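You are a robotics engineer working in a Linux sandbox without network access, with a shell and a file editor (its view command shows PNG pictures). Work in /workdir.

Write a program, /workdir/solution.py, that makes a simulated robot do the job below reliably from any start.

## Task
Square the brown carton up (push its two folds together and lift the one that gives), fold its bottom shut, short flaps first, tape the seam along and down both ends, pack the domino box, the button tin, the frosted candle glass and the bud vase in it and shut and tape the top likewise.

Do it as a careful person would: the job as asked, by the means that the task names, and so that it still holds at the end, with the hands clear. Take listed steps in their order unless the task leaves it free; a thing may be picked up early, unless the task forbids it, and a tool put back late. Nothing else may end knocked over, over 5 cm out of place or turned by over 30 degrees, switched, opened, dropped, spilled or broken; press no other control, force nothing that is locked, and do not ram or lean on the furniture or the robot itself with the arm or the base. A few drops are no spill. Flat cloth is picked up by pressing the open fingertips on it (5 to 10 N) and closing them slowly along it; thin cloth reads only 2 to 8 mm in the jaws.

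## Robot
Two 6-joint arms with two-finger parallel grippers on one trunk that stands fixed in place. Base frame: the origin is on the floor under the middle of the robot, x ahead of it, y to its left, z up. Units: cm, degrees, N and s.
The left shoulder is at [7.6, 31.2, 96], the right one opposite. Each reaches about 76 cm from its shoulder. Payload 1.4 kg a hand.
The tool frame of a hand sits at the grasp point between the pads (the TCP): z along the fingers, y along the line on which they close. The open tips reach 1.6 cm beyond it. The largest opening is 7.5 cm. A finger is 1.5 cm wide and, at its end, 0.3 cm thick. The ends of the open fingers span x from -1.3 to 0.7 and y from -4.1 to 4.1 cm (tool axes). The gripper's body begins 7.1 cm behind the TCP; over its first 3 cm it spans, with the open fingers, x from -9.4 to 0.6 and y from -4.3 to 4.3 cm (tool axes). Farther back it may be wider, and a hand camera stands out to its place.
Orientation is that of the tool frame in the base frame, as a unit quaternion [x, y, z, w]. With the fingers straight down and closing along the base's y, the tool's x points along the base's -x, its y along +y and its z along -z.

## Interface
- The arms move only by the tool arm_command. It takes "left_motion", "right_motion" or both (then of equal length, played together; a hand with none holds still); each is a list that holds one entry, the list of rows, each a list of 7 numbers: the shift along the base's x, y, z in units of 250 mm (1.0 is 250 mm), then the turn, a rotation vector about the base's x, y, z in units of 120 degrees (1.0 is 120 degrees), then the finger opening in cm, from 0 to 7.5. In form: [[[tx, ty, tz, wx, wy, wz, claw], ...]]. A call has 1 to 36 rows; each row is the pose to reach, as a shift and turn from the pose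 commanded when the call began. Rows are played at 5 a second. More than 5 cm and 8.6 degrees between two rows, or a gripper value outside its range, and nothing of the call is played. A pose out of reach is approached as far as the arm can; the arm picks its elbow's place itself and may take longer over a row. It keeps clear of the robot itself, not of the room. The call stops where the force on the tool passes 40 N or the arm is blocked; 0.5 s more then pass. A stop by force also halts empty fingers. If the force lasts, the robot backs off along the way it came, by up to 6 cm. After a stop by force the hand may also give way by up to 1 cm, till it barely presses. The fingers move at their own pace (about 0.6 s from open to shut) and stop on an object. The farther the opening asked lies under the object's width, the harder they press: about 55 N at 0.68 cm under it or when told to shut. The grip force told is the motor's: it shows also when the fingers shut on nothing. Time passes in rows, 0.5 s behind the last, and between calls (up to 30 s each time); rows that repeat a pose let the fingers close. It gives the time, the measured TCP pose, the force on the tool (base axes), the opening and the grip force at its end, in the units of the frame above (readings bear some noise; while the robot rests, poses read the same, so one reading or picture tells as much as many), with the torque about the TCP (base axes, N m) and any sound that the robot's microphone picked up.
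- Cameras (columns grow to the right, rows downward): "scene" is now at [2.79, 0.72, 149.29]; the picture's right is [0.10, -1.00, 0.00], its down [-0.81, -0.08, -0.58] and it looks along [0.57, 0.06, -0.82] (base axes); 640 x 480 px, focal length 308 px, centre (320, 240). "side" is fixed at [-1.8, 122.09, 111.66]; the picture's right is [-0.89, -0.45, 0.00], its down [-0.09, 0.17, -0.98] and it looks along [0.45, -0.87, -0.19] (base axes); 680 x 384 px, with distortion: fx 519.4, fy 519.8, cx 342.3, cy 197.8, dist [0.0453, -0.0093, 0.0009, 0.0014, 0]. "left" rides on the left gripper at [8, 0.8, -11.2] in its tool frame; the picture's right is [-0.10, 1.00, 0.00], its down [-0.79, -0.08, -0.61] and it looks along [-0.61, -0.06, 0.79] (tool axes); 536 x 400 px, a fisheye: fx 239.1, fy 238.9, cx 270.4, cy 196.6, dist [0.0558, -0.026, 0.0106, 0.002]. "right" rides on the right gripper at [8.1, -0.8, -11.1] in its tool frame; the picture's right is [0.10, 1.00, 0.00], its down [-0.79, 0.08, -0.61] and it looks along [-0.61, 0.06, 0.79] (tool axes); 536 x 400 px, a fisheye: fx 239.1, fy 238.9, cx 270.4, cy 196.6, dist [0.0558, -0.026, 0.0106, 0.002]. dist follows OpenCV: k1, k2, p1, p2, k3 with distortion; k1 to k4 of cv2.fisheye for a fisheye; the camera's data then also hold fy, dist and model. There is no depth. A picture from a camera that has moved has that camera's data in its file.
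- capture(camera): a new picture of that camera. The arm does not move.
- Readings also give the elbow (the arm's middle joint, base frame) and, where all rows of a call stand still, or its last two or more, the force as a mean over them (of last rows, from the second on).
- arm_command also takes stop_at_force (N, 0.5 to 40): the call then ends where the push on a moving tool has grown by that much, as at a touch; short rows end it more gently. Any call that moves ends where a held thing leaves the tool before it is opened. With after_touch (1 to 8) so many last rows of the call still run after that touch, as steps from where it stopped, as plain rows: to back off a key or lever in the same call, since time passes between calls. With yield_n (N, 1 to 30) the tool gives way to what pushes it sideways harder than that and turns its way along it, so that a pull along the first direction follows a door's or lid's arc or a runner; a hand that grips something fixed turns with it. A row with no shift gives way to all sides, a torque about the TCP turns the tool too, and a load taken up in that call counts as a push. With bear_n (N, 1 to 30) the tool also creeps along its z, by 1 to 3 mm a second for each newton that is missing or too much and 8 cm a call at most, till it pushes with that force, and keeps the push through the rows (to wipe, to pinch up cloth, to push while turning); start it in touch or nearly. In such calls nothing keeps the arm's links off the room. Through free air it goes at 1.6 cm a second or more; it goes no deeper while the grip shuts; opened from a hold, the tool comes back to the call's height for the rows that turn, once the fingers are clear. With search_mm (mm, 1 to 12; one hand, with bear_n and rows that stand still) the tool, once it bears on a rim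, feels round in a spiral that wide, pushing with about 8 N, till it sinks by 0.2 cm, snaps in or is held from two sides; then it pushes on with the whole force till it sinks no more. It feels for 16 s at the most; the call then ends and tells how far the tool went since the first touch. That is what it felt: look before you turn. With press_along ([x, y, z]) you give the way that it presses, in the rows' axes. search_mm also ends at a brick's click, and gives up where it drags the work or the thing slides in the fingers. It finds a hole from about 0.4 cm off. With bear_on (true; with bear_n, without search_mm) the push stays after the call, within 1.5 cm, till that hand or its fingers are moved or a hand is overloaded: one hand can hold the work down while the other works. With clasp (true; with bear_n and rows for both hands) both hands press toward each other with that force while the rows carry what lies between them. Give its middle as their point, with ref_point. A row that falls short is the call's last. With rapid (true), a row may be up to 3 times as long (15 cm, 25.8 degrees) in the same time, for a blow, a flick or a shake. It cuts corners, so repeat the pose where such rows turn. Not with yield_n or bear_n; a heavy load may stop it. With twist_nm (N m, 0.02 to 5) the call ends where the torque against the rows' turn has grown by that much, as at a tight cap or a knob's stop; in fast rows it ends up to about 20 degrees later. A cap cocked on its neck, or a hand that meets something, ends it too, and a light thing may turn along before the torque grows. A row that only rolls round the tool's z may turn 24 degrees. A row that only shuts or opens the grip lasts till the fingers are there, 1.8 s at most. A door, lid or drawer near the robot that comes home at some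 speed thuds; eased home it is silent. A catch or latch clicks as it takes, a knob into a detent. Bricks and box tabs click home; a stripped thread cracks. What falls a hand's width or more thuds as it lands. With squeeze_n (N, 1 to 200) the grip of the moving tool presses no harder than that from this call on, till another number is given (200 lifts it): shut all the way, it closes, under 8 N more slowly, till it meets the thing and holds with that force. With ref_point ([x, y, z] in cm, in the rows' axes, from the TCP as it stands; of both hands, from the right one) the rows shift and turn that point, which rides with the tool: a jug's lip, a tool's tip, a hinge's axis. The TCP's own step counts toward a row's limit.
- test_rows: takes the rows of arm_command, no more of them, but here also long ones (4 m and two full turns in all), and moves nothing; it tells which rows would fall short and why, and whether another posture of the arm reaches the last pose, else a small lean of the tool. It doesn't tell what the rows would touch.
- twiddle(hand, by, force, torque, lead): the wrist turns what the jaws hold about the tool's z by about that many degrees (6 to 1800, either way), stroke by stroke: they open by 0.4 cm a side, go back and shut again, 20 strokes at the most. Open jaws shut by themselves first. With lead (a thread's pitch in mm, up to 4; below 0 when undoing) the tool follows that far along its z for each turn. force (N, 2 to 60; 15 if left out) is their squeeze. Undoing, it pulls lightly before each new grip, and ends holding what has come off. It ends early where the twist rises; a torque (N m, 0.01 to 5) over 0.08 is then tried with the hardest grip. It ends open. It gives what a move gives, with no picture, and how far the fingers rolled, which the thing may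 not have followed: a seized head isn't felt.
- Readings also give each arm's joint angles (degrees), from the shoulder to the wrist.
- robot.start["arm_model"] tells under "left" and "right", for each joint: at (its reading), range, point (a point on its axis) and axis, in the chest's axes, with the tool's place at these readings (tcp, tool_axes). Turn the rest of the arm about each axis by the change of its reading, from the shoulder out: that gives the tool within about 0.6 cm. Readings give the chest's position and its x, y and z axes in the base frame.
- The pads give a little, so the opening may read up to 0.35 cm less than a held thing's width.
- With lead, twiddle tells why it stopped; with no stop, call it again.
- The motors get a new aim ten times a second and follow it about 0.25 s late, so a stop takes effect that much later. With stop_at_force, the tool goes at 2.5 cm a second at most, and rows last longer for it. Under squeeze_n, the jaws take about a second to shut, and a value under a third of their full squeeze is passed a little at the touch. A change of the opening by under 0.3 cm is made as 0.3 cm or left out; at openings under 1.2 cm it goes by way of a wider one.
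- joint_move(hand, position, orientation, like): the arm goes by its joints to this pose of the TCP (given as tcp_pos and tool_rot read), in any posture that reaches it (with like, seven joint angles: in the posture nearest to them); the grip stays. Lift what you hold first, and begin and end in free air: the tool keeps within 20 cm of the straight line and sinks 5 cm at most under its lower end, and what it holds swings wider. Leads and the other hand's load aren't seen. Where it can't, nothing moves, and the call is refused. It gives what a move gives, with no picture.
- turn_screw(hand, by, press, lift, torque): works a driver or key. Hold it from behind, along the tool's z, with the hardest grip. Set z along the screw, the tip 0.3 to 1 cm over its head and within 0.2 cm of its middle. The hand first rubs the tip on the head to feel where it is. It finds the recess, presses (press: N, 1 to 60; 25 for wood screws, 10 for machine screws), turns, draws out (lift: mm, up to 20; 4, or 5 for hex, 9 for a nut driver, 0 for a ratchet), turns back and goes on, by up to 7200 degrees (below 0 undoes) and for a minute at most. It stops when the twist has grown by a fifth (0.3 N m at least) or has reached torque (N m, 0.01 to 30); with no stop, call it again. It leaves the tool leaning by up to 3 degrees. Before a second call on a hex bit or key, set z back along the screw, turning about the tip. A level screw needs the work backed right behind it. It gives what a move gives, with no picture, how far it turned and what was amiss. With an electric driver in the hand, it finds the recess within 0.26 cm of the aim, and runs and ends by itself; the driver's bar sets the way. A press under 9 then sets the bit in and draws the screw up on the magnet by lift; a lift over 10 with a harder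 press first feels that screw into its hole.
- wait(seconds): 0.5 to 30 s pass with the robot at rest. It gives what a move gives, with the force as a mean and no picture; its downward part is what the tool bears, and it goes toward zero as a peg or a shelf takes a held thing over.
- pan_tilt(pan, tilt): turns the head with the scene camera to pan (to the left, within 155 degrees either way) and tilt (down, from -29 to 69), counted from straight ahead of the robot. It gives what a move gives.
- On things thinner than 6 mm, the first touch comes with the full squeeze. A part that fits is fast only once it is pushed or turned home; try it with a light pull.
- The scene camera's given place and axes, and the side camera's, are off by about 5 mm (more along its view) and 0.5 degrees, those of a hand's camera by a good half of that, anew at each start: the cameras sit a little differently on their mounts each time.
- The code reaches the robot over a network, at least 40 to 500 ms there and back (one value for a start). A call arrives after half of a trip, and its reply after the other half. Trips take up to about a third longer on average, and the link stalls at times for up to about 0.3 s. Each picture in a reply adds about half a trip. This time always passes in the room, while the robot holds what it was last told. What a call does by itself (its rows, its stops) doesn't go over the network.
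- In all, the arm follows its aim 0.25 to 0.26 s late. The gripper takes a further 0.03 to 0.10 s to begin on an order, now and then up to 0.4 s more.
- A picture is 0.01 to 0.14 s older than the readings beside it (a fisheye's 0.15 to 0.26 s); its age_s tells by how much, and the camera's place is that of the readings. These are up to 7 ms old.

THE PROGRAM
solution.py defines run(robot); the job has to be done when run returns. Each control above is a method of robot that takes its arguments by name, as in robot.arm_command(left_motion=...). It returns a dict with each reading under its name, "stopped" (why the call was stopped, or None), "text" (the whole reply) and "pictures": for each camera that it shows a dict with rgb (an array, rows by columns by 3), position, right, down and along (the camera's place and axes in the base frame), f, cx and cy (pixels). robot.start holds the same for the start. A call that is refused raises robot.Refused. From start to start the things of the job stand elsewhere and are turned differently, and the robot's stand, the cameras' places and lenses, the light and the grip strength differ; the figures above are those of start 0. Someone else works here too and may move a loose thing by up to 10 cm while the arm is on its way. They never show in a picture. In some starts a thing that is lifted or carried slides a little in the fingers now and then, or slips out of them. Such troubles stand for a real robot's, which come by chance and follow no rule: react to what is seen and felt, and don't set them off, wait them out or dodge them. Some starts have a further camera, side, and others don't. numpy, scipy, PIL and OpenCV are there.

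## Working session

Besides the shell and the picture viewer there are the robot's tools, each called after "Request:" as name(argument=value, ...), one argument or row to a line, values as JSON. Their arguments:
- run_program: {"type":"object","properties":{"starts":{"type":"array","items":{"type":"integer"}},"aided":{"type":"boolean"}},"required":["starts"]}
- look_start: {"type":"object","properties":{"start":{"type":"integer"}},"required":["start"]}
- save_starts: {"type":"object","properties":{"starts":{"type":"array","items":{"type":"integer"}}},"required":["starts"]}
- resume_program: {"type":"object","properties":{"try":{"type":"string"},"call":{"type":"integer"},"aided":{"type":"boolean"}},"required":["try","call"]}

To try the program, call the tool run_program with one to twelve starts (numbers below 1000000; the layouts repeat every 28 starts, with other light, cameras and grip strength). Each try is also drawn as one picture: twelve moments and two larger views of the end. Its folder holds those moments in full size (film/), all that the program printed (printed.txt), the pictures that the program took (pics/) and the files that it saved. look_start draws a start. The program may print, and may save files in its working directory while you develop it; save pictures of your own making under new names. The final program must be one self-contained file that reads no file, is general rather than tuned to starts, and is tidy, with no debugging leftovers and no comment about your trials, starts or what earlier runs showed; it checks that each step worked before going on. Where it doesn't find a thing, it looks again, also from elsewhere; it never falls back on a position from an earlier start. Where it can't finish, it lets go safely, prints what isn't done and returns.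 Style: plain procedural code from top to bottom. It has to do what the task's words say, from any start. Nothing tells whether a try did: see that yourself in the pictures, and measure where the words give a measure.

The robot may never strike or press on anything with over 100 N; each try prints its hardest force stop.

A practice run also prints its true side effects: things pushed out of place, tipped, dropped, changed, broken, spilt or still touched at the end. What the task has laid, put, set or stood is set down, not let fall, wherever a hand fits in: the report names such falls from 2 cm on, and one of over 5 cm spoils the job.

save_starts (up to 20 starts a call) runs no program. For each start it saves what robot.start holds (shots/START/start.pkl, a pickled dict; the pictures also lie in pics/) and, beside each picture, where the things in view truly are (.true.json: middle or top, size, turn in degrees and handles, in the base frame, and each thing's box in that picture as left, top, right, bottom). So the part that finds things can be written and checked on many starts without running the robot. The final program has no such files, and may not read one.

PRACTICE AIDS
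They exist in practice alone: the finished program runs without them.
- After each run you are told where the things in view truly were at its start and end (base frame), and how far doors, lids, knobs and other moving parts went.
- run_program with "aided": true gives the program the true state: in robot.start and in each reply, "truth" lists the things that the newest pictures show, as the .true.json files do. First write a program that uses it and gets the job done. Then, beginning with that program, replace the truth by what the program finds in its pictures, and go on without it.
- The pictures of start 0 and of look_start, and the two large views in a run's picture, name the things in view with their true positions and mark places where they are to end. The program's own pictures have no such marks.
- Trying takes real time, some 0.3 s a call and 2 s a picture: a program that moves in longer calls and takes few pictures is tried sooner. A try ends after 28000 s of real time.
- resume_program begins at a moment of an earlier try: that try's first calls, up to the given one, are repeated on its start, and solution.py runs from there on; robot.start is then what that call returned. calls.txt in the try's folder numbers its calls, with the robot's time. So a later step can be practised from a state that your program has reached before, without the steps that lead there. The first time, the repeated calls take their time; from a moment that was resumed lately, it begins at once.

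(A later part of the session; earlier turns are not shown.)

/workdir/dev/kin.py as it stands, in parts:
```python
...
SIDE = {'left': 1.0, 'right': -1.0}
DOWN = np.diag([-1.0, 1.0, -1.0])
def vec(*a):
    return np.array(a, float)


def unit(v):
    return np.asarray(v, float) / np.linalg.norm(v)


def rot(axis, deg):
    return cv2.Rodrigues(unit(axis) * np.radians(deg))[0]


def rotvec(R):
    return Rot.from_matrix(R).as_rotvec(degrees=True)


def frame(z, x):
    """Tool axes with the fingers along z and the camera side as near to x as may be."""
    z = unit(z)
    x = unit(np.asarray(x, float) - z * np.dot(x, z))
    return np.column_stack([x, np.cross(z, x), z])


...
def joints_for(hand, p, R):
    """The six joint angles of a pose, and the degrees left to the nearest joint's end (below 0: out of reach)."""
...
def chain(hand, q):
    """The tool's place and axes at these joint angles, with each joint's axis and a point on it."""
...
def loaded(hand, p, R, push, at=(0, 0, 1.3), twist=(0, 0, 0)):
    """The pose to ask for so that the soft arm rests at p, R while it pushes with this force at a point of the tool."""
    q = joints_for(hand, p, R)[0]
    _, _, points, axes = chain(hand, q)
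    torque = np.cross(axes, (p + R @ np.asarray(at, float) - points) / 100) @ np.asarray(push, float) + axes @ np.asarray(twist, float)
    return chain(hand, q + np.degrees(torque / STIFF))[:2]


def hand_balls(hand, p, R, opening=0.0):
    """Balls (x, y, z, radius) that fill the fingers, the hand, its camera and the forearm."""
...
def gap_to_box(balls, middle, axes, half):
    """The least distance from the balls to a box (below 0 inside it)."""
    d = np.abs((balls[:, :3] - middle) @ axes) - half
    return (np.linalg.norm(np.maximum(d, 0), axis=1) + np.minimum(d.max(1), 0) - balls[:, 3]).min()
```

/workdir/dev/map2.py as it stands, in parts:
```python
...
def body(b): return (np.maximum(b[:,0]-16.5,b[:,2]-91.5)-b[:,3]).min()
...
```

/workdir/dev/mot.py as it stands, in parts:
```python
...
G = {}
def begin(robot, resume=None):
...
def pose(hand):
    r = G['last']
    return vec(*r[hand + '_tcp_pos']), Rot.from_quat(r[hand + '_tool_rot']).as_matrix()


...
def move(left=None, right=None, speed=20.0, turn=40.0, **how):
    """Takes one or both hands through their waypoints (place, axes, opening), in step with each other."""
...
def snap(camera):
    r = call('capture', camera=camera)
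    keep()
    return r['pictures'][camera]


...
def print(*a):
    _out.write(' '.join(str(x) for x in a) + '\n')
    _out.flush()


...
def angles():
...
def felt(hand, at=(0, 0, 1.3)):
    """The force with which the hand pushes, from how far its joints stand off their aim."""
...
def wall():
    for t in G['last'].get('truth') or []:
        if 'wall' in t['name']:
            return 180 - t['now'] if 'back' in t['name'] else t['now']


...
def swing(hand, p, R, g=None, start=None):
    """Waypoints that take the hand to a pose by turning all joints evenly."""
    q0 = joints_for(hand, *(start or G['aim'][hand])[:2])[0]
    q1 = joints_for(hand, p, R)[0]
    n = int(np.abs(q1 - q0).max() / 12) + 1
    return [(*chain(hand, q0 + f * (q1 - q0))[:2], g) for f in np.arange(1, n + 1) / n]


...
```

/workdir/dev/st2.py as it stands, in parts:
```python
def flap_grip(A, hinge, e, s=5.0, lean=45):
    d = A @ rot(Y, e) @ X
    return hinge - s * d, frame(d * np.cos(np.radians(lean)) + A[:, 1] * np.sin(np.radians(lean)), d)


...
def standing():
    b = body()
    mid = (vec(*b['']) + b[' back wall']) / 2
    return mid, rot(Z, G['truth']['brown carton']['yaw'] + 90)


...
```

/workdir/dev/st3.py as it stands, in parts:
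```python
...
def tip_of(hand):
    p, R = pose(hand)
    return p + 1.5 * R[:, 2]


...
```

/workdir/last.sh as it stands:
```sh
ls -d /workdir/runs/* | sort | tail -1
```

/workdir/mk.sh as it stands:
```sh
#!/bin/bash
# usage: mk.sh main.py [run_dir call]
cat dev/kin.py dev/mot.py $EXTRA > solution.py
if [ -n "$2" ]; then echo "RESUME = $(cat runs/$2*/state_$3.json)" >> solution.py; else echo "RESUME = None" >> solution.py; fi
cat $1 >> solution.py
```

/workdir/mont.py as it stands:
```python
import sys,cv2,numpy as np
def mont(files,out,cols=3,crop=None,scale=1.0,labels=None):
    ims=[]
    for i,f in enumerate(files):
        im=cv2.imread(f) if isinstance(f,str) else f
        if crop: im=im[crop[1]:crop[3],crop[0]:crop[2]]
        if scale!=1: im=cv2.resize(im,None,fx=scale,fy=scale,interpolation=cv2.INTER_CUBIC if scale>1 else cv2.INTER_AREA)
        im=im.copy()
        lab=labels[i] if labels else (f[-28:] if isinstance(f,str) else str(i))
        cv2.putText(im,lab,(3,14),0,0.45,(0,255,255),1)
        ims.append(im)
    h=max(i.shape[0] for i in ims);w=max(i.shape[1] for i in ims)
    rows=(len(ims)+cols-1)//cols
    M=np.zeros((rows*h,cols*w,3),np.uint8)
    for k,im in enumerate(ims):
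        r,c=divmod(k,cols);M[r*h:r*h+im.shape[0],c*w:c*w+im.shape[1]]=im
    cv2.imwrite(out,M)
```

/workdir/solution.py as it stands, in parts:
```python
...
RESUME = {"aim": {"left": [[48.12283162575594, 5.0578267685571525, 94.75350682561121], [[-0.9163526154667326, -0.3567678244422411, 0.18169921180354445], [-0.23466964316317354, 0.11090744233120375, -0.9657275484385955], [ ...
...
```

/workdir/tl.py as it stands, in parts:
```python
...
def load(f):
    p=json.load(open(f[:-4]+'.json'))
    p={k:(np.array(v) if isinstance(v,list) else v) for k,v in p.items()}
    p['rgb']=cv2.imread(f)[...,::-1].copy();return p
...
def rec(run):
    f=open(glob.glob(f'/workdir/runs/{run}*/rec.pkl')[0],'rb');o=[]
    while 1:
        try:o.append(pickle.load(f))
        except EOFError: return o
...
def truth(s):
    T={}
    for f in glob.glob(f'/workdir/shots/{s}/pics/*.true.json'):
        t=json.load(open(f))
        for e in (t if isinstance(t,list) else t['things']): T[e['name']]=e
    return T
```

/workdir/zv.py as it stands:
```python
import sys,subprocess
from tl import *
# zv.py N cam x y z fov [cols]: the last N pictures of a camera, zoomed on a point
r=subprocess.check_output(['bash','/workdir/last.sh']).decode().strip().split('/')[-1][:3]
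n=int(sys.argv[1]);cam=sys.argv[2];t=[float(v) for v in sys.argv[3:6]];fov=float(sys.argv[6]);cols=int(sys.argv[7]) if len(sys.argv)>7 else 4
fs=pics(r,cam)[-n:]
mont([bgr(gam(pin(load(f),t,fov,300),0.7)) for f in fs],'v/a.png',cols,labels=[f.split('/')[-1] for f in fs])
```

View /workdir/v/a.png

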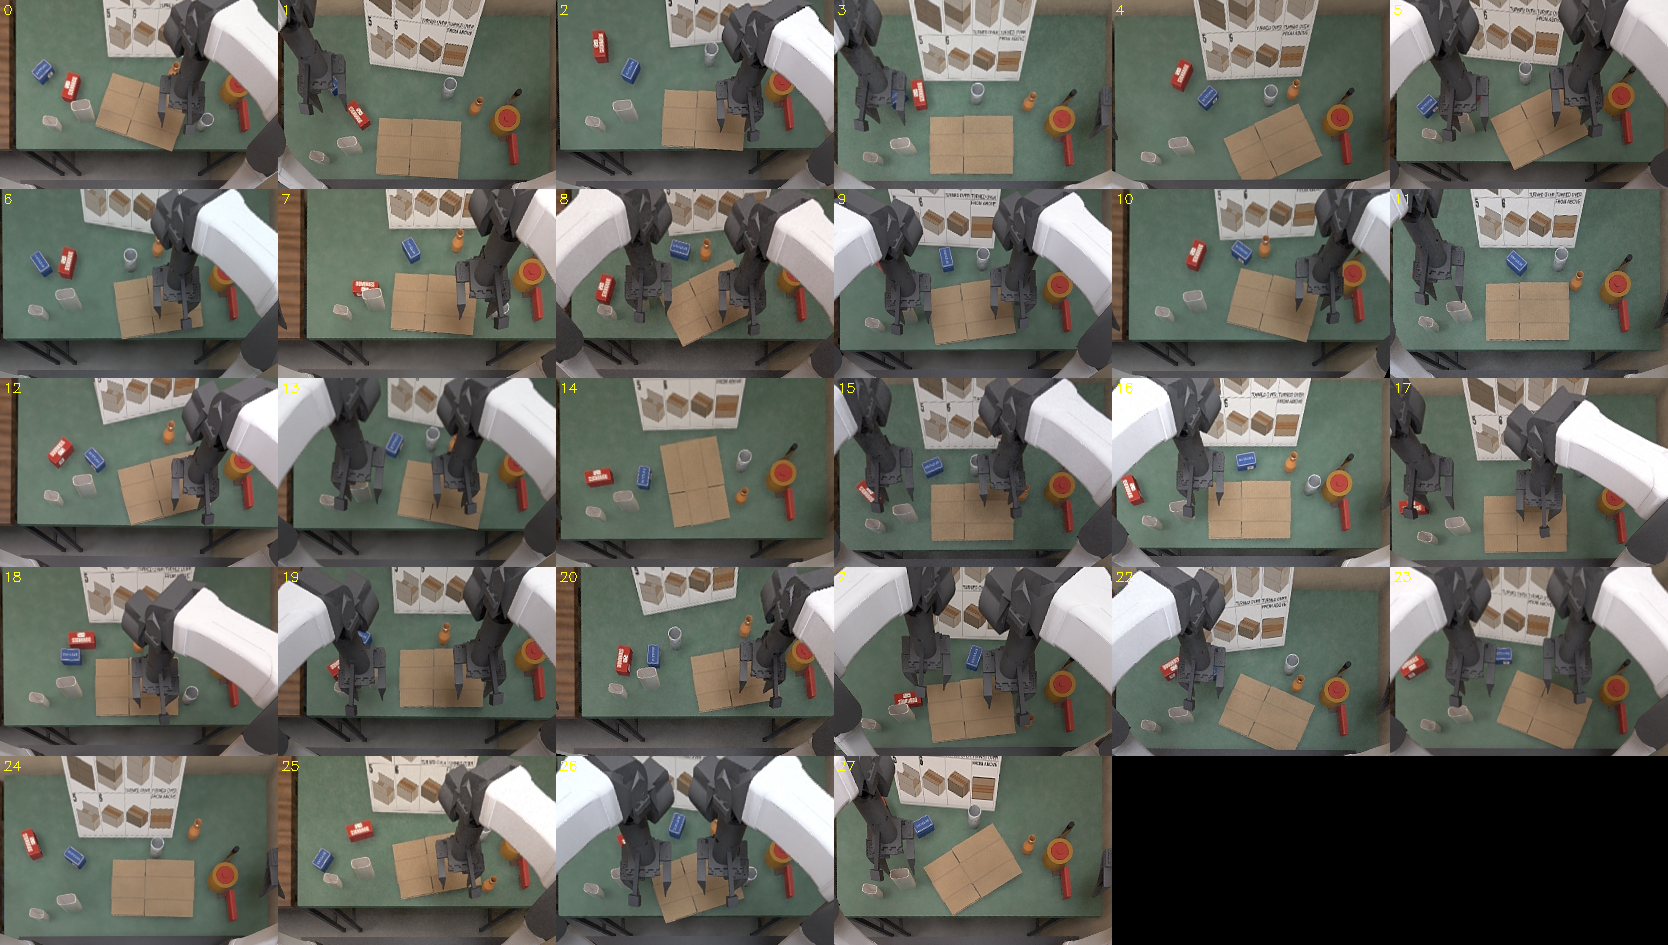

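```bash
cd /workdir
cat > dev/st4.py <<'EOF'
def corner(hand, at, Q, pitch, gap, push, phi=42, g=6.0):
    """Pose with the outer pad's tip on a long wall, gap from the point at; the other finger lies before the end wall."""
    s = SIDE[hand]
    B = Q @ rot(Y, pitch)
    d, c = B @ rot(Z, -s * phi) @ X, B @ rot(Z, -s * phi) @ Y * s
    R = frame(d, -B[:, 2])
    tip = at + s * gap * Q[:, 1]
    p = tip - 1.6 * d - g / 2 * c
    return (*loaded(hand, p, R, -s * push * Q[:, 1] + 0.1 * push * Z, R.T @ (tip - p)), g)


def report(tag):
    b = body()
    m = (vec(*b['']) + b[' back wall']) / 2
    y = unit(vec(*b[' back wall']) - b[''])
    x = unit(m - b[' left wall']) if ' left wall' in b else unit(b[' right wall'] - m)
    Q = np.column_stack([x, y, np.cross(x, y)])
    tips = [(Q.T @ (tip_of(h) + s * G['last'][h + '_gripper_width'] / 2 * pose(h)[1][:, 1] - m)).round(1) for h in SIDE for s in (1, -1)]
    print('REP', tag, G['last']['time'], m.round(1), rotvec(Q).round(0), *tips, felt('left').round(0), felt('right').round(0))
    return m, Q


def upright(hinge, yaw, to, to_yaw):
    """Pinches the upper short flap of the carton that stands on its end and sets the carton on its bottom."""
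    A = rot(Z, yaw)
    p, R = flap_grip(A, hinge, 8)
    back = -7 * R[:, 2]
    move(right=swing('right', p + back + 6 * Z, R, 7.5))
    move(right=[(p + back + 0.5 * Z, R, 7.5), (p + 0.5 * Z, R, 7.5)], speed=8); angles()
    move(right=[(None, None, 0)] * 5, squeeze_n=30); angles()
    B = rot(Z, to_yaw - 90)
    end = vec(*to, 74 + 10.05) + 11.17 * B[:, 0]
    half = rot(Z, (yaw + to_yaw - 90) / 2)
    move(right=(*flap_grip(A, hinge + 5 * Z, 20), 0), speed=8, turn=30); print(body())
    move(right=(*flap_grip(half, (hinge + end) / 2 + 10 * Z, 60), 0), speed=8, turn=30); print(body())
    snap('scene')
    move(right=(*flap_grip(B, end + 6 * Z, 95), 0), speed=8, turn=30); print(body())
    move(right=(*flap_grip(B, end - 0.7 * Z, 92), 0), speed=4); print(body()); angles()
    move(right=[(None, None, 4)] * 3)
    p, R, _ = G['aim']['right']
    move(right=(p + 8 * Z, R, 4), speed=10)
EOF
cat > dev/main.py <<'EOF'
def run(robot):
    begin(robot, RESUME)
    snap('scene')
    mid, A = standing()
    Q = A @ rot(Z, -90)
    hands = lambda at, pitch, gap, push, Q=Q: {h: corner(h, at, Q, pitch, gap, push) for h in SIDE}
    def go(*steps, **how):
        move(**{h: [s[h] for s in steps] for h in SIDE}, **how)
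        return report('')
    c = mid - 7.3 * Q[:, 0] + 0.5 * Z
    high = hands(c - 3 * Q[:, 0] + 12 * Z, 45, 11, 0)
    move(**{h: swing(h, *high[h]) for h in SIDE})
    go(hands(c - 3 * Q[:, 0], 20, 10, 0), speed=12)
    go(hands(c + 0.5 * Q[:, 0], 20, 9, 0), hands(c + 0.5 * Q[:, 0], 20, 7.9, 0), hands(c + 0.5 * Q[:, 0], 20, 7.9, 6), speed=4)
    snap('scene')
    end = vec(50, -2, 92.7)
    for f, up in ((0.1, 4), (0.3, 7), (0.5, 8), (0.75, 6), (1, 2.5)):
        m, _ = go(hands(c + f * (end - c) + up * Z, 20 + 85 * f, 7.9, 6, rot(Z, -15 * (1 - f))), speed=8, turn=25)
    snap('scene')
    go(hands(end - 0.5 * Z, 105, 7.9, 6, np.eye(3)), speed=4)
    go(hands(end, 105, 7.9, 0, np.eye(3)), hands(end + Z, 105, 10, 0, np.eye(3)), hands(end + 9 * Z, 80, 14, 0, np.eye(3)), speed=6)
    snap('scene')
EOF
cat > /tmp/a.py <<'EOF'
from tl import *
import builtins
exec(open('dev/st4.py').read())
for mid,yaw in ((vec(49,-1.5,86.6),75),(vec(43,2,86.6),78)):
  Q=rot(Z,yaw-90);c=mid-7.3*Q[:,0]+0.5*Z;end=vec(50,-2,92.7)
  for at,pitch,gap,push,q in ((c-3*Q[:,0]+12*Z,45,11,0,Q),(c-3*Q[:,0],20,10,0,Q),(c,20,7.9,6,Q),(c+0.5*(end-c)+8*Z,62,7.9,6,Q),(end+2.5*Z,105,7.9,6,np.eye(3)),(end+9*Z,80,14,0,np.eye(3))):
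    o=[]
    for h in SIDE:
        p,R,g=corner(h,at,q,pitch,gap,push);qq,room=joints_for(h,p,R);b=hand_balls(h,p,R,g)
        o+=[qq.round(0),round(room),(b[:,2]-b[:,3]).min().round(1),(np.maximum(b[:,0]-16.5,b[:,2]-91.5)-b[:,3]).min().round(1)]
    print(*o)
EOF
./py /tmp/a.py
```

```text
[ 12.  -1. 113.  25.  46.  -3.] 44 98.7 12.1 [ 33. -21. 133.  10.  87.  32.] 42 98.7 8.0
[ 14.  13. 154. -57.  47.  -1.] 21 81.4 4.3 [ 45.   8. 165. -68. 106.  18.] 10 81.4 2.3
[ 20.  18. 147. -57.  45.   2.] 28 81.8 6.6 [ 43.  13. 156. -70.  98.  18.] 18 82.9 3.4
[19. 28. 74. 48. 43.  4.] 40 98.8 18.6 [ 23.   5. 106.  18.  67.  35.] 65 99.8 11.9
[17. 68. 14. 97. 41. 21.] -10 94.3 10.8 [ 13.  68.  14. 101.  41.  15.] -13 94.4 11.3
[10. 46. 33. 83. 50. 13.] 5 101.5 18.7 [ 5. 47. 32. 87. 49.  7.] 1 101.5 18.6
[  9. -18. 128.  28.  46.  -3.] 44 98.7 8.0 [ 46. -27. 136.  13.  95.  37.] 39 98.7 8.0
[ 11.  -0. 171. -61.  47.  -0.] 4 81.4 3.6 [ 60.   5. 169. -67. 117.  22.] 6 81.4 -2.2
[ 18.   6. 164. -64.  47.   3.] 11 81.8 3.5 [ 56.   9. 161. -70. 107.  21.] 14 83.0 1.5
[18. 17. 89. 41. 45.  6.] 43 98.8 14.9 [ 26.   1. 110.  17.  67.  35.] 65 99.8 11.8
[17. 68. 14. 97. 41. 21.] -10 94.3 10.8 [ 13.  68.  14. 101.  41.  15.] -13 94.4 11.3
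[10. 46. 33. 83. 50. 13.] 5 101.5 18.7 [ 5. 47. 32. 87. 49.  7.] 1 101.5 18.6
```

```bash
cd /workdir; cat > /tmp/a.py <<'EOF'
from tl import *
exec(open('dev/st4.py').read())
def grip(A,hinge,e,lean,cam,s=5):
    d=A@rot(Y,e)@X
    return hinge-s*d, frame(d*np.cos(np.radians(lean))+A[:,1]*np.sin(np.radians(lean)), cam*A[:,1]+1e-3*d)
def q(h,p,R,g=0):
    b=hand_balls(h,p,R,g)
    return round(joints_for(h,p,R)[1]), round((np.maximum(b[:,0]-16.5,b[:,2]-91.5)-b[:,3]).min())
for xs,ys in ((44,0),(44,-6)):
 for yaw in (-15,0,15):
  for lean in (0,20,35,50):
    for cam in (1,-1):
      A=rot(Z,yaw);hinge=vec(xs,ys,96.5)-4.7*A[:,0]
      p,R=grip(A,hinge,8,lean,cam)
      o=[q('right',p-6*R[:,2],R,7.5),q('right',p,R)]
      for xc,yc in ((40,0),(46,-6)):
        B=rot(Z,-90);end=vec(xc,yc,84)+11.17*B[:,0]
        o+=[q('right',*grip(rot(Z,(yaw-90)/2),(hinge+end)/2+10*Z,55,lean,cam)),q('right',*grip(B,end+6*Z,95,lean,cam)),q('right',*grip(B,end,92,lean,cam))]
      if min(e[0] for e in o)>-5: print(xs,ys,yaw,lean,cam,o)
EOF
./py /tmp/a.py
```

```text
44 0 -15 20 -1 [(15, 3), (23, 4), (7, 16), (37, 10), (48, 10), (14, 17), (35, 16), (47, 16)]
44 0 -15 35 -1 [(29, 2), (31, 4), (37, 15), (56, 8), (57, 8), (43, 16), (58, 14), (63, 14)]
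44 0 -15 50 -1 [(16, 2), (21, 4), (52, 13), (49, 7), (42, 7), (58, 13), (53, 13), (46, 12)]
44 0 0 20 -1 [(24, 2), (31, 4), (18, 16), (37, 10), (48, 10), (23, 16), (35, 16), (47, 16)]
44 0 0 35 -1 [(12, 2), (23, 4), (45, 15), (56, 8), (57, 8), (49, 15), (58, 14), (63, 14)]
44 0 0 50 -1 [(4, 2), (17, 4), (60, 13), (49, 7), (42, 7), (62, 13), (53, 13), (46, 12)]
44 0 15 20 -1 [(8, 2), (18, 4), (26, 16), (37, 10), (48, 10), (31, 16), (35, 16), (47, 16)]
44 0 15 35 -1 [(2, 2), (13, 5), (50, 15), (56, 8), (57, 8), (54, 15), (58, 14), (63, 14)]
44 0 15 50 -1 [(2, 3), (13, 4), (58, 13), (49, 7), (42, 7), (58, 13), (53, 13), (46, 12)]
44 -6 -15 20 -1 [(16, 3), (26, 4), (13, 16), (37, 10), (48, 10), (19, 17), (35, 16), (47, 16)]
44 -6 -15 35 -1 [(16, 2), (24, 4), (41, 15), (56, 8), (57, 8), (46, 16), (58, 14), (63, 14)]
44 -6 -15 50 -1 [(4, 2), (16, 4), (55, 13), (49, 7), (42, 7), (61, 13), (53, 13), (46, 12)]
44 -6 0 20 -1 [(11, 2), (19, 4), (22, 16), (37, 10), (48, 10), (27, 16), (35, 16), (47, 16)]
44 -6 0 35 -1 [(1, 2), (11, 4), (47, 15), (56, 8), (57, 8), (51, 15), (58, 14), (63, 14)]
44 -6 0 50 -1 [(-4, 2), (7, 4), (58, 13), (49, 7), (42, 7), (57, 13), (53, 13), (46, 12)]
44 -6 15 20 -1 [(-2, 2), (7, 4), (30, 16), (37, 10), (48, 10), (34, 16), (35, 16), (47, 16)]
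44 -6 15 50 -1 [(-1, 3), (6, 5), (54, 13), (49, 7), (42, 7), (54, 13), (53, 13), (46, 12)]
```

```bash
cd /workdir; sed -i 's/flap_grip(A, hinge, 8)/flap_grip(A, hinge, 8, lean=35)/; s/hinge + 5 \* Z, 20)/hinge + 5 * Z, 20, lean=35)/; s/10 \* Z, 60)/10 * Z, 60, lean=35)/; s/6 \* Z, 95)/6 * Z, 95, lean=35)/; s/0.7 \* Z, 92)/0.7 * Z, 92, lean=35)/' dev/st4.py
cat > dev/main.py <<'EOF'
def run(robot):
    begin(robot, RESUME)
    snap('scene')
    mid, A = standing()
    Q = A @ rot(Z, -90)
    hands = lambda at, pitch, gap, push, Q=Q: {h: corner(h, at, Q, pitch, gap, push) for h in SIDE}
    def go(*steps, **how):
        move(**{h: [s[h] for s in steps] for h in SIDE}, **how)
        return report('')
    c = mid - 7.3 * Q[:, 0] + 0.5 * Z
    high = hands(c - 3 * Q[:, 0] + 12 * Z, 45, 11, 0)
    move(**{h: swing(h, *high[h]) for h in SIDE})
    go(hands(c - 3 * Q[:, 0], 15, 10, 0), speed=12)
    go(hands(c + 0.5 * Q[:, 0], 12, 9, 0), hands(c + 0.5 * Q[:, 0], 12, 7.9, 0), hands(c + 0.5 * Q[:, 0], 12, 7.9, 6), speed=4)
    snap('scene')
    end = vec(44.5, -1, 92.7)
    for f, up in ((0.1, 4), (0.3, 7), (0.5, 8), (0.75, 6), (1, 2.5)):
        m, _ = go(hands(c + f * (end - c) + up * Z, 12 + 78 * f, 7.9, 6), speed=8, turn=25)
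    snap('scene')
    go(hands(end - 0.5 * Z, 90, 7.9, 6), speed=4)
    go(hands(end, 90, 7.9, 0), hands(end + Z, 90, 10, 0), hands(end + 9 * Z, 70, 14, 0), speed=6)
    snap('scene')
EOF
EXTRA="dev/st1.py dev/st2.py dev/st3.py dev/gun0.py dev/st4.py" ./mk.sh dev/main.py 075 171
```

```text
(no output)
```

Request:
resume_program(
  try="075_start30",
  call=171,
  aided=true,
)

```text
start 30: the program ran to its end; ended at 320 s after 14 calls; force stops 0; side effects: none; picture: runs/081_start30/film.png
truly, at the start (base frame, cm): brown carton middle [45.9, 0.6, 74.2], turned -94.0 degrees; domino box middle [76.9, 38.0, 75.7], turned -177.0 degrees; brown carton inside top [41.4, 0.9, 81.8], turned -94.0 degrees; button tin middle [66.2, 24.9, 75.7], turned 152.0 degrees; frosted candle glass middle [71.4, -9.8, 77.2], turned 155.0 degrees; bud vase middle [73.3, -26.9, 77.6], turned -66.0 degrees; brown carton back bottom flap middle [35.9, -13.7, 75.1], turned to 0.0 degrees (shut 90.0, open 0.0); brown carton front bottom flap middle [37.0, 1.2, 74.2], turned to 0.0 degrees (shut 90.0, open 0.0); brown carton left bottom flap middle [37.6, 4.7, 74.8], turned to 0.0 degrees (shut 90.0, open 0.0); short shaker middle [42.5, 40.0, 76.7], turned -101.0 degrees; brown carton back wall middle [44.7, -14.4, 75.1], turned to 178.0 degrees (shut 90.0, open 0.0); brown carton left wall middle [46.1, 4.1, 74.8], turned to 2.0 degrees (shut 90.0, open 0.0); tall shaker middle [46.5, 26.0, 78.7], turned -81.0 degrees; brown carton back top flap middle [53.6, -15.0, 75.1], turned to 0.0 degrees (shut 90.0, open 0.0); brown carton front top flap middle [54.7, -0.1, 74.2], turned to 0.0 degrees (shut 90.0, open 0.0); brown carton left top flap middle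 [54.6, 3.4, 74.8], turned to 0.0 degrees (shut 90.0, open 0.0)
truly, at the end (base frame, cm): brown carton middle [42.4, -8.8, 85.3], turned 77.0 degrees; domino box middle [76.9, 38.0, 75.7], turned -177.0 degrees; button tin middle [66.2, 24.9, 75.7], turned 152.0 degrees; frosted candle glass middle [71.4, -9.8, 77.2], turned 155.0 degrees; bud vase middle [73.3, -26.9, 77.6], turned -66.0 degrees; brown carton left wall middle [44.1, -1.4, 96.5], turned to 89.6 degrees (shut 90.0, open 0.0); brown carton left top flap middle [35.9, 0.5, 96.5], turned to 0.0 degrees (shut 90.0, open 0.0); brown carton left bottom flap middle [48.7, -2.5, 92.7], turned to 90.0 degrees (shut 90.0, open 0.0); brown carton back wall middle [45.9, 6.1, 85.4], turned to 90.4 degrees (shut 90.0, open 0.0); brown carton front top flap middle [33.8, -6.8, 85.3], turned to 1.0 degrees (shut 90.0, open 0.0); brown carton back top flap middle [37.2, 8.1, 85.4], turned to 0.5 degrees (shut 90.0, open 0.0); brown carton back bottom flap middle [49.9, 1.3, 85.3], turned to 90.3 degrees (shut 90.0, open 0.0); brown carton front bottom flap middle [48.2, -6.3, 85.4], turned to 90.2 degrees (shut 90.0, open 0.0); brown carton right bottom flap middle [48.7, -2.3, 78.0], turned to 90.0 degrees (shut 90.0, open 0.0); tall shaker middle [46.5, 26.0, 78.7], turned -81.0 degrees; brown carton right wall middle [44.2, -1.3, 74.2], turned to 89.6 degrees (shut 90.0, open 0.0)
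truly, parts that move: brown carton back bottom flap turns from 90 (shut) to 0 (open) degrees: 0 at the start, 0 to 90.3 on the way, 90.3 at the end; brown carton front bottom flap turns from 90 (shut) to 0 (open) degrees: 0 at the start, 0 to 90.2 on the way, 90.2 at the end; brown carton left bottom flap turns from 90 (shut) to 0 (open) degrees: 0 at the start, 0 to 90 on the way, 90 at the end; brown carton back wall turns from 90 (shut) to 0 (open) degrees: 178 at the start, 90.4 to 178 on the way, 90.4 at the end; brown carton left wall turns from 90 (shut) to 0 (open) degrees: 2 at the start, 2 to 89.6 on the way, 89.6 at the end; brown carton back top flap turns from 90 (shut) to 0 (open) degrees: 0 at the start, 0 to 0.5 on the way, 0.5 at the end; brown carton front top flap turns from 90 (shut) to 0 (open) degrees: 0 at the start, 0 to 1 on the way, 1 at the end; brown carton left top flap turns from 90 (shut) to 0 (open) degrees: 0 at the start, 0 to 0 on the way, 0 at the end
```

```bash
cd /workdir; ./lg 40 230 | grep -E "REP|reach|OUT"; ./py zv.py 4 scene 45 0 88 50
```

```text
REP 304.3 [49 -1.5 86.6] [0 0 -15] [-11.1 10.3 -0.9] [-14.8 5.8 0.4] [-14.9 -6.3 -0.5] [-11.1 -10.8 -1.5] [1 -2 2] [-1 -2 4]
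REP 307.3 [50.2 -1.9 86.7] [0 0 -14] [-8.5 7.6 0.4] [-12.7 3.3 1.3] [-12.6 -2.9 1.8] [-8.7 -7.3 0.8] [0 -8 -0] [5 8 -1]
REP 308.7 [49.8 -1.9 89.2] [2 16 -14] [-8.3 7.6 0.5] [-12.6 3.4 0.5] [-12.8 -2.8 1.1] [-8.8 -7.3 0.9] [-2 -4 -0] [5 9 -3]
REP 310.2 [49.5 -2 90.5] [4 33 -13] [-8.4 7.7 0.6] [-12.6 3.4 0.6] [-12.8 -2.7 0.9] [-8.9 -7.3 0.8] [-5 -1 3] [-4 3 3]
REP 311.7 [46.1 -1 90.4] [9 67 -11] [-8.5 7.7 0.6] [-12.5 3.4 -0.8] [-12.5 -2.7 -0.8] [-8.8 -7.3 0.5] [-3 -5 0] [-0 5 1]
REP 313.1 [44.4 -1 89.2] [11 86 -11] [-8.6 7.7 0.6] [-12.5 3.4 -0.8] [-12.4 -2.8 -1] [-8.6 -7.3 0.3] [-3 -5 1] [-1 5 1]
OUT OF REACH left -11 [19 65 14 99 43 4]
REP 314.6 [44.8 -1.7 86.8] [7 84 -12] [-9 7.6 0.6] [-12.8 2.9 0.7] [-12.5 -3.3 0.8] [-8.3 -7.5 0.3] [-2 -6 1] [0 5 2]
OUT OF REACH left 1 [19 60 30 87 42 5]
REP 316.2 [43.8 -1.6 85.6] [9 90 -11] [-8.2 7.7 0.4] [-12.2 3.2 0.3] [-12.4 -3.1 0.2] [-8.2 -7.4 0.2] [-1 -7 -1] [3 10 -3]
OUT OF REACH left 1 [18 59 30 87 46 4]
REP 319.6 [44.2 -1.4 85.4] [11 89 -10] [-15.4 14.6 0.7] [-19.1 10.2 -0.6] [-20.3 -8.6 -1.2] [-16.5 -13 0] [1 1 3] [-1 -2 1]
```

View /workdir/v/a.png

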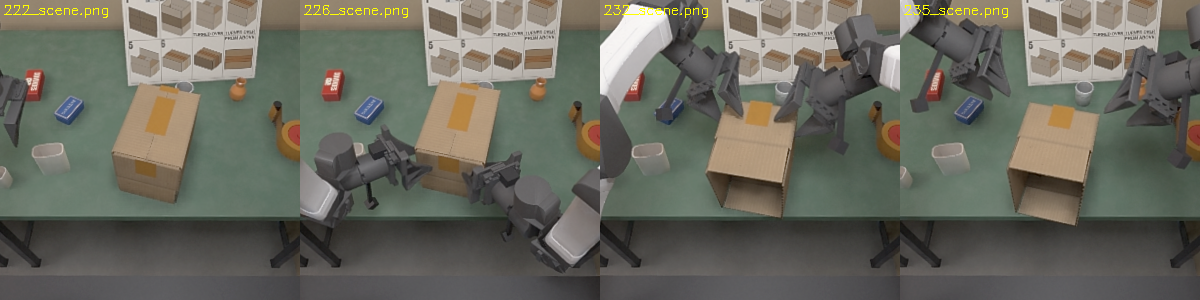

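```bash
cd /workdir
tail -2 runs/081_start30/calls.txt; cat > dev/main.py <<'EOF'
def run(robot):
    begin(robot, RESUME)
    snap('scene')
    b = body()
    m = (vec(*b['']) + b[' back wall']) / 2
    y = unit(vec(*b[' back wall']) - b[''])
    yaw = np.degrees(np.arctan2(y[1], y[0])) - 90
    A = rot(Z, yaw)
    move(left=swing('left', vec(30, 32, 100), DOWN, 6))
    upright(vec(*m[:2], 96.5) - 4.7 * A[:, 0], yaw, (45, -4), 0)
    snap('scene'); angles()
EOF
EXTRA="dev/st1.py dev/st2.py dev/st3.py dev/gun0.py dev/st4.py" ./mk.sh dev/main.py 081 185
```

```text
184 319.6 s arm_command
185 319.7 s capture
```

Request:
resume_program(
  try="081_start30",
  call=185,
  aided=true,
)

```text
start 30: the program ran to its end; ended at 346 s after 13 calls; force stops 0; side effects: none; picture: runs/082_start30/film.png
truly, at the start (base frame, cm): brown carton middle [45.9, 0.6, 74.2], turned -94.0 degrees; domino box middle [76.9, 38.0, 75.7], turned -177.0 degrees; brown carton inside top [41.4, 0.9, 81.8], turned -94.0 degrees; button tin middle [66.2, 24.9, 75.7], turned 152.0 degrees; frosted candle glass middle [71.4, -9.8, 77.2], turned 155.0 degrees; bud vase middle [73.3, -26.9, 77.6], turned -66.0 degrees; brown carton back bottom flap middle [35.9, -13.7, 75.1], turned to 0.0 degrees (shut 90.0, open 0.0); brown carton front bottom flap middle [37.0, 1.2, 74.2], turned to 0.0 degrees (shut 90.0, open 0.0); brown carton left bottom flap middle [37.6, 4.7, 74.8], turned to 0.0 degrees (shut 90.0, open 0.0); short shaker middle [42.5, 40.0, 76.7], turned -101.0 degrees; brown carton back wall middle [44.7, -14.4, 75.1], turned to 178.0 degrees (shut 90.0, open 0.0); brown carton left wall middle [46.1, 4.1, 74.8], turned to 2.0 degrees (shut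 90.0, open 0.0); tall shaker middle [46.5, 26.0, 78.7], turned -81.0 degrees; brown carton back top flap middle [53.6, -15.0, 75.1], turned to 0.0 degrees (shut 90.0, open 0.0); brown carton front top flap middle [54.7, -0.1, 74.2], turned to 0.0 degrees (shut 90.0, open 0.0); brown carton left top flap middle [54.6, 3.4, 74.8], turned to 0.0 degrees (shut 90.0, open 0.0)
truly, at the end (base frame, cm): brown carton middle [37.4, -5.1, 79.2], turned 91.0 degrees; domino box middle [76.9, 38.0, 75.7], turned -177.0 degrees; button tin middle [66.2, 24.9, 75.7], turned 152.0 degrees; frosted candle glass middle [71.4, -9.8, 77.2], turned 155.0 degrees; bud vase middle [73.3, -26.9, 77.6], turned -66.0 degrees; brown carton left top flap middle [45.3, -16.2, 87.7], turned to -1.2 degrees (shut 90.0, open 0.0); brown carton front top flap middle [37.5, -5.1, 88.1], turned to 0.9 degrees (shut 90.0, open 0.0); brown carton back top flap middle [52.7, -4.8, 88.1], turned to 0.5 degrees (shut 90.0, open 0.0); brown carton left wall middle [45.3, -16.1, 79.2], turned to 89.6 degrees (shut 90.0, open 0.0); brown carton left bottom flap middle [45.2, -12.3, 74.6], turned to 89.9 degrees (shut 90.0, open 0.0); brown carton back wall middle [52.8, -4.8, 79.2], turned to 90.4 degrees (shut 90.0, open 0.0); brown carton right top flap middle [44.9, 6.1, 87.7], turned to 1.3 degrees (shut 90.0, open 0.0); brown carton front bottom flap middle [41.2, -5.1, 74.2], turned to 90.2 degrees (shut 90.0, open 0.0); brown carton back bottom flap middle [49.0, -4.8, 74.2], turned to 90.3 degrees (shut 90.0, open 0.0); brown carton right wall middle [44.9, 6.2, 79.2], turned to 89.6 degrees (shut 90.0, open 0.0); brown carton right bottom flap middle [45.0, 2.4, 74.6], turned to 89.9 degrees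 (shut 90.0, open 0.0)
truly, parts that move: brown carton back bottom flap turns from 90 (shut) to 0 (open) degrees: 0 at the start, 0 to 90.3 on the way, 90.3 at the end; brown carton front bottom flap turns from 90 (shut) to 0 (open) degrees: 0 at the start, 0 to 90.2 on the way, 90.2 at the end; brown carton left bottom flap turns from 90 (shut) to 0 (open) degrees: 0 at the start, 0 to 90 on the way, 89.9 at the end; brown carton back wall turns from 90 (shut) to 0 (open) degrees: 178 at the start, 90.4 to 178 on the way, 90.4 at the end; brown carton left wall turns from 90 (shut) to 0 (open) degrees: 2 at the start, 2 to 89.6 on the way, 89.6 at the end; brown carton back top flap turns from 90 (shut) to 0 (open) degrees: 0 at the start, 0 to 0.5 on the way, 0.5 at the end; brown carton front top flap turns from 90 (shut) to 0 (open) degrees: 0 at the start, 0 to 1 on the way, 0.9 at the end; brown carton left top flap turns from 90 (shut) to 0 (open) degrees: 0 at the start, -5.4 to 1.3 on the way, -1.2 at the end
```

```bash
cd /workdir; ./lg 40 170; ./py zv.py 3 scene 45 0 88 50
```

```text
#187 t=322.4 | L p[30.4 31.4 99.9] e[0.4 -0.6 -0.1] r[-1 -0 -1] F[3 -0 1] g5.95/0 
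#188 t=327.3 | R p[28.4 -1.1 103.4] e[0.1 0.7 -0.6] r[-0 2 1] F[1 3 1] g7.48/0 
#189 t=329.7 | R p[34.4 0.2 97.6] e[-0.3 -0.7 -0.1] r[-0 1 -1] F[-2 -2 1] g7.48/0 
 wall 89.6 bot FBLR 90 90 90 90 top 1 0 1 1 C [41.9, -8.3, 85.3] 81.0 90 I
#190 t=333.7 | R p[34.5 0.6 97.9] e[-0.3 -0.3 0.2] r[1 0 -0] F[-2 -3 1] g0.27/34 
 wall 89.6 bot FBLR 90 90 90 90 top 1 0 -5 1 C [41.6, -8.3, 85.7] -177.0 90 I
#191 t=335.1 | R p[34.9 0.7 102.5] e[-0.1 -0.1 -0.7] r[-1 -1 -0] F[-0 -0 -3] g0.27/34 
{'': [38.1, -7.8, 88.7], ' back wall': [40.4, 7.3, 88.2], ' left wall': [43.0, -0.6, 99.0]}
#192 t=337.7 | R p[40.6 -6.3 104.6] e[-0.1 -0.5 -0] r[-1 -1 1] F[-3 -4 -4] g0.27/34 
{'': [32.5, -7.9, 90.6], ' back wall': [43.9, 2.4, 90.9], ' left wall': [44.2, -9.7, 97.1]}
#194 t=340.3 | R p[44.6 -16.4 94.7] e[-0.4 -0.8 -0.4] r[-3 1 0] F[2 1 2] g0.27/34 
{'': [37.2, -5.9, 84.9], ' back wall': [52.5, -5.6, 85.2], ' left wall': [45.0, -16.9, 85.9], ' right wall': [44.7, 5.4, 84.2]}
#195 t=342.7 | R p[44.6 -15.6 89] e[-0.4 -0.2 0.6] r[0 1 1] F[1 -1 2] g0.27/33 
{'': [37.2, -5.1, 79.6], ' back wall': [52.6, -4.8, 80.1], ' left wall': [45.1, -16.1, 80.2], ' right wall': [44.7, 6.2, 79.5]}
 wall 89.6 bot FBLR 90 90 90 90 top 1 0 -3 1 C [37.2, -5.1, 79.6] 91.0 88 I
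#196 t=344.1 | R p[45 -15.4 89.1] e[-0 -0 0.7] r[0 -0 1] F[-0 -0 2] g3.98/0 
#197 t=345.4 | R p[45.3 -15.3 95.4] e[0.3 0.1 -1] r[0 0 1] F[-1 -1 -1] g3.98/0 
 wall 89.6 bot FBLR 90 90 90 90 top 1 0 -1 1 C [37.4, -5.1, 79.2] 91.0 90 I
```

View /workdir/v/a.png

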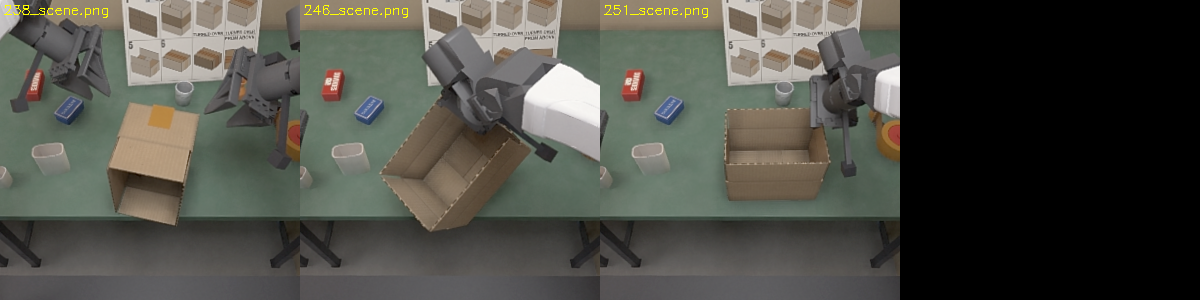

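```bash
cd /workdir
cat > /tmp/a.py <<'EOF'
from tl import *
import itertools
def grasps(c,yaw,L,zt):
    for h in SIDE:
        if (h=='left' and c[1]<-12) or (h=='right' and c[1]>12): continue
        for flip,dl,lam,off,tilt in itertools.product((0,180),(0,-15,15,-28,28),(0,15,25,35,45,52),(0,L/2-2),(0,-12,12)):
            u=rot(Z,yaw+flip)@X
            R=rot(Z,yaw+flip+dl)@rot(X,tilt)@rot(Y,-lam)@DOWN
            p=vec(*c[:2],zt)-off*u
            yield h,dl,lam,off,tilt,p,R
for s in range(28):
    T=truth(s);out=[]
    for n,L in (('domino box',11),('button tin',8.5)):
        if n not in T: out.append('?');continue
        best=None
        for h,dl,lam,off,tilt,p,R in grasps(T[n]['centre'],T[n]['yaw'],L,76.6):
            room=joints_for(h,p,R)[1]
            if room<2: continue
            cost=abs(dl)/15+abs(tilt)/12+(off>0)+abs(lam-35)/40
            if best is not None and cost>=best[0]: continue
            b=hand_balls(h,p,R,7.5)
            if (b[:,2]-b[:,3]).min()<74.1: continue
            if min(gap_to_box(b,vec(*t['centre']),rot(Z,t['yaw']),vec(*t['size'])/2) for k,t in T.items() if 'size' in t and 'carton' not in k and k!=n)<1: continue
            best=(cost,h[0],dl,lam,off,tilt,round(room))
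        out.append(best[1:] if best else 'NONE r=%.0f'%np.hypot(T[n]['centre'][0]-6,T[n]['centre'][1]-30))
    print(s,*out)
EOF
./py /tmp/a.py
```

```text
0 ('l', 0, 35, 0, 0, 64) ('l', 0, 45, 0, 0, 11)
1 ('l', 0, 35, 0, 0, 59) ('l', 0, 35, 0, 0, 49)
2 ('l', 0, 52, 3.5, 0, 22) ('l', 0, 35, 0, 0, 26)
3 ('l', 0, 35, 3.5, 0, 70) ('l', 0, 35, 0, 0, 58)
4 ('l', 0, 35, 0, 0, 39) ('l', 0, 35, 0, 0, 71)
5 ('l', 0, 35, 0, 0, 49) ('l', 0, 35, 0, 0, 55)
6 ('l', 0, 35, 0, 0, 39) ('l', 0, 35, 0, 0, 32)
7 ('l', 0, 35, 0, -12, 5) ('r', 0, 52, 2.25, 0, 7)
8 ('l', 0, 35, 0, 0, 72) NONE r=70
9 ('l', 0, 35, 0, 0, 36) ('l', 0, 45, 0, 0, 9)
10 ('l', 0, 45, 0, 0, 30) NONE r=70
11 ('l', 0, 35, 0, 0, 29) ('r', 0, 52, 0, 0, 20)
12 ('l', 0, 35, 0, 0, 32) ('l', 0, 35, 0, 0, 32)
13 ('l', 0, 35, 0, 0, 43) ('l', 0, 45, 0, 0, 7)
14 ('l', 0, 35, 0, 0, 22) ('l', 15, 35, 0, 0, 75)
15 ('l', 0, 35, 0, 0, 58) ('l', 0, 35, 0, 0, 40)
16 ('l', 0, 35, 0, 0, 63) ('l', 0, 45, 0, 0, 2)
17 ('l', 0, 35, 0, 0, 43) ('l', 0, 35, 0, 0, 43)
18 ('l', 28, 35, 0, 0, 12) ('l', 15, 52, 2.25, 0, 34)
19 ('l', 0, 35, 0, 0, 57) ('l', 0, 35, 0, -12, 14)
20 ('l', 0, 25, 0, 0, 58) ('l', 28, 52, 0, 0, 50)
21 ('l', -15, 35, 3.5, 12, 10) ('l', 0, 35, 0, 0, 26)
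22 ('l', 0, 35, 0, 0, 56) ('l', 0, 35, 0, 0, 57)
23 ('l', 0, 35, 0, 0, 29) ('l', 0, 45, 0, 0, 9)
24 ('l', 0, 35, 0, 0, 57) ('l', 0, 35, 0, 0, 57)
25 ('l', 0, 35, 0, 12, 17) ('l', 0, 35, 0, 0, 62)
26 ('l', 0, 35, 0, 0, 30) ('l', 0, 45, 0, 0, 22)
27 ('l', 0, 52, 0, 0, 19) ('l', 0, 45, 0, 0, 9)
```

```bash
cd /workdir; cat > /tmp/a.py <<'EOF'
from tl import *
import os,collections
D=collections.defaultdict(list)
for d in sorted(glob.glob('runs/*')):
    if not os.path.exists(d+'/rec.pkl'): continue
    try: R=rec(d[5:8])
    except Exception: continue
    st=d.split('start')[1]
    for a,b in zip(R,R[1:]):
        for h in SIDE:
            if b['r'].get('stopped') or b['r'][h+'_gripper_force']>5: continue
            q=lambda r: joints_for(h,vec(*r['r'][h+'_tcp_pos']),Rot.from_quat(r['r'][h+'_tool_rot']).as_matrix())[0]
            qa=joints_for(h,*b['aim'][h][:2])[0]
            if b['aim'][h][0][2]<93: continue
            D[st,h].append((qa-q(a),qa-q(b)))
for k,v in D.items():
    v=np.array(v);print(k,len(v))
    for j in range(6):
        o=[]
        for m in (v[:,0,j]>6,v[:,0,j]<-6):
            e=v[m,1,j]
            o.append(np.percentile(e,[10,30,50,70,90]).round(1) if len(e)>3 else '-')
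        print('  ',j,*o)
EOF
./py /tmp/a.py
```

```text
('2', 'left') 31
   0 - -
   1 [ 1.1  1.5 18.9 19.  19.1] -
   2 - [-6.1 -6.1 -1.7 -1.1 -0.5]
   3 [0.6 1.4 2.  2.1 2.6] [-33.1 -32.9 -32.9 -12.9  -8. ]
   4 - -
   5 [13.4 13.5 13.6 13.6 13.6] -
('2', 'right') 20
   0 - -
   1 [0.9 1.  1.  1.2 1.3] -
   2 - [-1.2 -0.8 -0.6 -0.5 -0.3]
   3 [0.8 1.  1.3 1.6 1.7] -
   4 - -
   5 - -
('3', 'right') 4
   0 - -
   1 - -
   2 - -
   3 - -
   4 - -
   5 - -
('3', 'left') 36
   0 - -
   1 - -
   2 - -
   3 - -
   4 - -
   5 - -
('30', 'right') 176
   0 [0.  0.3 0.3 0.5 2.3] [-0.3 -0.2 -0.1  0.1  0.7]
   1 [-0.   0.7  1.   1.4  1.6] [-1.3 -1.  -0.7 -0.5  0.1]
   2 [0.1 0.7 0.8 1.1 1.3] [-2.1 -1.6 -1.2 -0.9 -0.2]
   3 [-1.2  0.3  1.3  1.7  2.4] [-12.   -7.1  -3.5  -2.1  -0.8]
   4 [0.5 0.8 0.9 1.  1.7] [-11.1  -8.5  -5.7  -3.1  -1. ]
   5 [-0.   0.7  1.   1.3  1.6] [-1.6 -1.3 -1.2 -0.9  0.2]
('30', 'left') 366
   0 [0.  0.2 0.2 0.4 6.6] [-0.4 -0.3 -0.3 -0.2 -0. ]
   1 [0.3 1.  1.3 1.5 2. ] [-1.9 -1.6 -1.3 -1.1 -0.8]
   2 [0.3 0.8 0.9 1.  1.4] [-1.4 -1.2 -1.  -0.7 -0.1]
   3 [0.5 1.5 2.2 2.7 3.8] [-3.2 -2.3 -1.9 -1.2  0.2]
   4 [0.7 0.9 1.  1.2 1.6] [-6.6 -5.5 -1.4 -1.2 -0.9]
   5 [0.6 1.  1.2 1.5 1.8] [-2.9 -1.9 -1.4 -0.8 -0.5]
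```

```bash
cd /workdir; cat > /tmp/a.py <<'EOF'
from tl import *
for s in range(0,28):
    r=pickle.load(open(f'shots/{s}/start.pkl','rb'))
    if s==0: print([k for k in r])
    o=[]
    for h in SIDE:
        p=vec(*r[h+'_tcp_pos']);R=Rot.from_quat(r[h+'_tool_rot']).as_matrix()
        q=np.array(r[h+'_joint angles'] if h+'_joint angles' in r else r[h+'_joint_angles'])[[0,1,3,4,5,6]]
        o+=[p.round(0),(chain(h,q)[0]-p).round(1)]
    pic=r['pictures']['scene']
    print(s,r.get('chest position',r.get('chest_position')),*o,r.get('head pan, tilt'),np.round(pic['position'],0),round(pic['f']),'side' in r['pictures'])
EOF
./py /tmp/a.py 2>&1 | cut -c1-420 | sed -e 's/ \+/ /g' | head -16
```

```text
['stopped', 'text', 'time', 'left_tcp_pos', 'left_tool_rot', 'left_force', 'left_moment', 'left_gripper_width', 'left_gripper_force', 'left_joint angles', 'left_elbow', 'right_tcp_pos', 'right_tool_rot', 'right_force', 'right_moment', 'right_gripper_width', 'right_gripper_force', 'right_joint angles', 'right_elbow', 'chest position', 'chest axes', 'head pan, tilt', 'pictures', 'arm_model']
0 [0.01, -0.01, 96.01] [25. 48. 97.] [ 0. -0. -0.] [ 31. -12. 97.] [-0. 0. -0.] [5.6, 54.9] [ 3. 1. 149.] 308 True
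1 [-0.01, 0.0, 95.99] [36. 25. 97.] [-0. 0. -0.] [ 28. -44. 101.] [-0. -0. 0.] [15.7, 62.2] [ 2. 2. 148.] 260 True
2 [0.01, 0.02, 96.0] [25. 47. 97.] [-0. -0. -0.] [ 30. -14. 97.] [-0. 0. 0.] [4.5, 53.6] [ 3. 1. 149.] 251 True
3 [-0.02, -0.01, 96.02] [32. 23. 97.] [-0. 0. 0.] [ 28. -44. 97.] [-0. -0. -0.] [-2.0, 60.8] [ 2. -0. 149.] 284 True
4 [0.0, 0.01, 96.01] [27. 45. 97.] [ 0. -0. -0.] [ 25. -47. 97.] [-0. 0. -0.] [12.3, 68.2] [ 1. 1. 148.] 270 True
5 [0.0, 0.01, 95.99] [ 29. 16. 100.] [-0. -0. -0.] [ 31. -13. 101.] [0. 0. 0.] [8.4, 58.0] [ 2. 1. 149.] 291 True
6 [-0.01, -0.01, 96.0] [25. 48. 97.] [ 0. -0. 0.] [ 31. -13. 97.] [0. 0. 0.] [-5.1, 54.9] [ 3. -1. 149.] 288 True
7 [-0.01, 0.01, 96.01] [27. 44. 97.] [-0. 0. 0.] [ 28. -18. 102.] [ 0. -0. 0.] [-7.2, 56.5] [ 3. -1. 149.] 282 True
8 [-0.01, -0.0, 96.0] [32. 10. 98.] [0. 0. 0.] [ 30. -15. 97.] [ 0. -0. -0.] [2.9, 55.5] [ 3. 0. 149.] 285 True
9 [0.01, 0.01, 96.0] [29. 16. 97.] [ 0. -0. 0.] [ 31. -13. 97.] [ 0. -0. 0.] [-1.8, 55.7] [ 3. -0. 149.] 319 True
10 [-0.0, -0.0, 95.99] [27. 45. 97.] [ 0. 0. -0.] [ 34. -20. 97.] [ 0. -0. -0.] [5.9, 52.5] [ 3. 1. 150.] 317 True
11 [-0.01, -0.0, 96.01] [36. 23. 97.] [-0. -0. -0.] [ 27. -45. 97.] [-0. -0. 0.] [5.4, 61.6] [ 2. 1. 148.] 329 True
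12 [0.01, -0.01, 96.01] [ 27. 46. 102.] [-0. -0. 0.] [ 29. -16. 97.] [-0. -0. -0.] [5.6, 55.9] [ 3. 1. 149.] 314 True
13 [-0.0, -0.01, 96.0] [ 30. 14. 101.] [ 0. 0. -0.] [ 31. -12. 97.] [ 0. -0. 0.] [10.8, 56.8] [ 2. 1. 149.] 276 True
14 [-0.01, 0.01, 96.01] [27. 45. 97.] [-0. 0. -0.] [ 25. -47. 100.] [-0. 0. -0.] [-2.1, 57.1] [ 3. -0. 149.] 250 True
```

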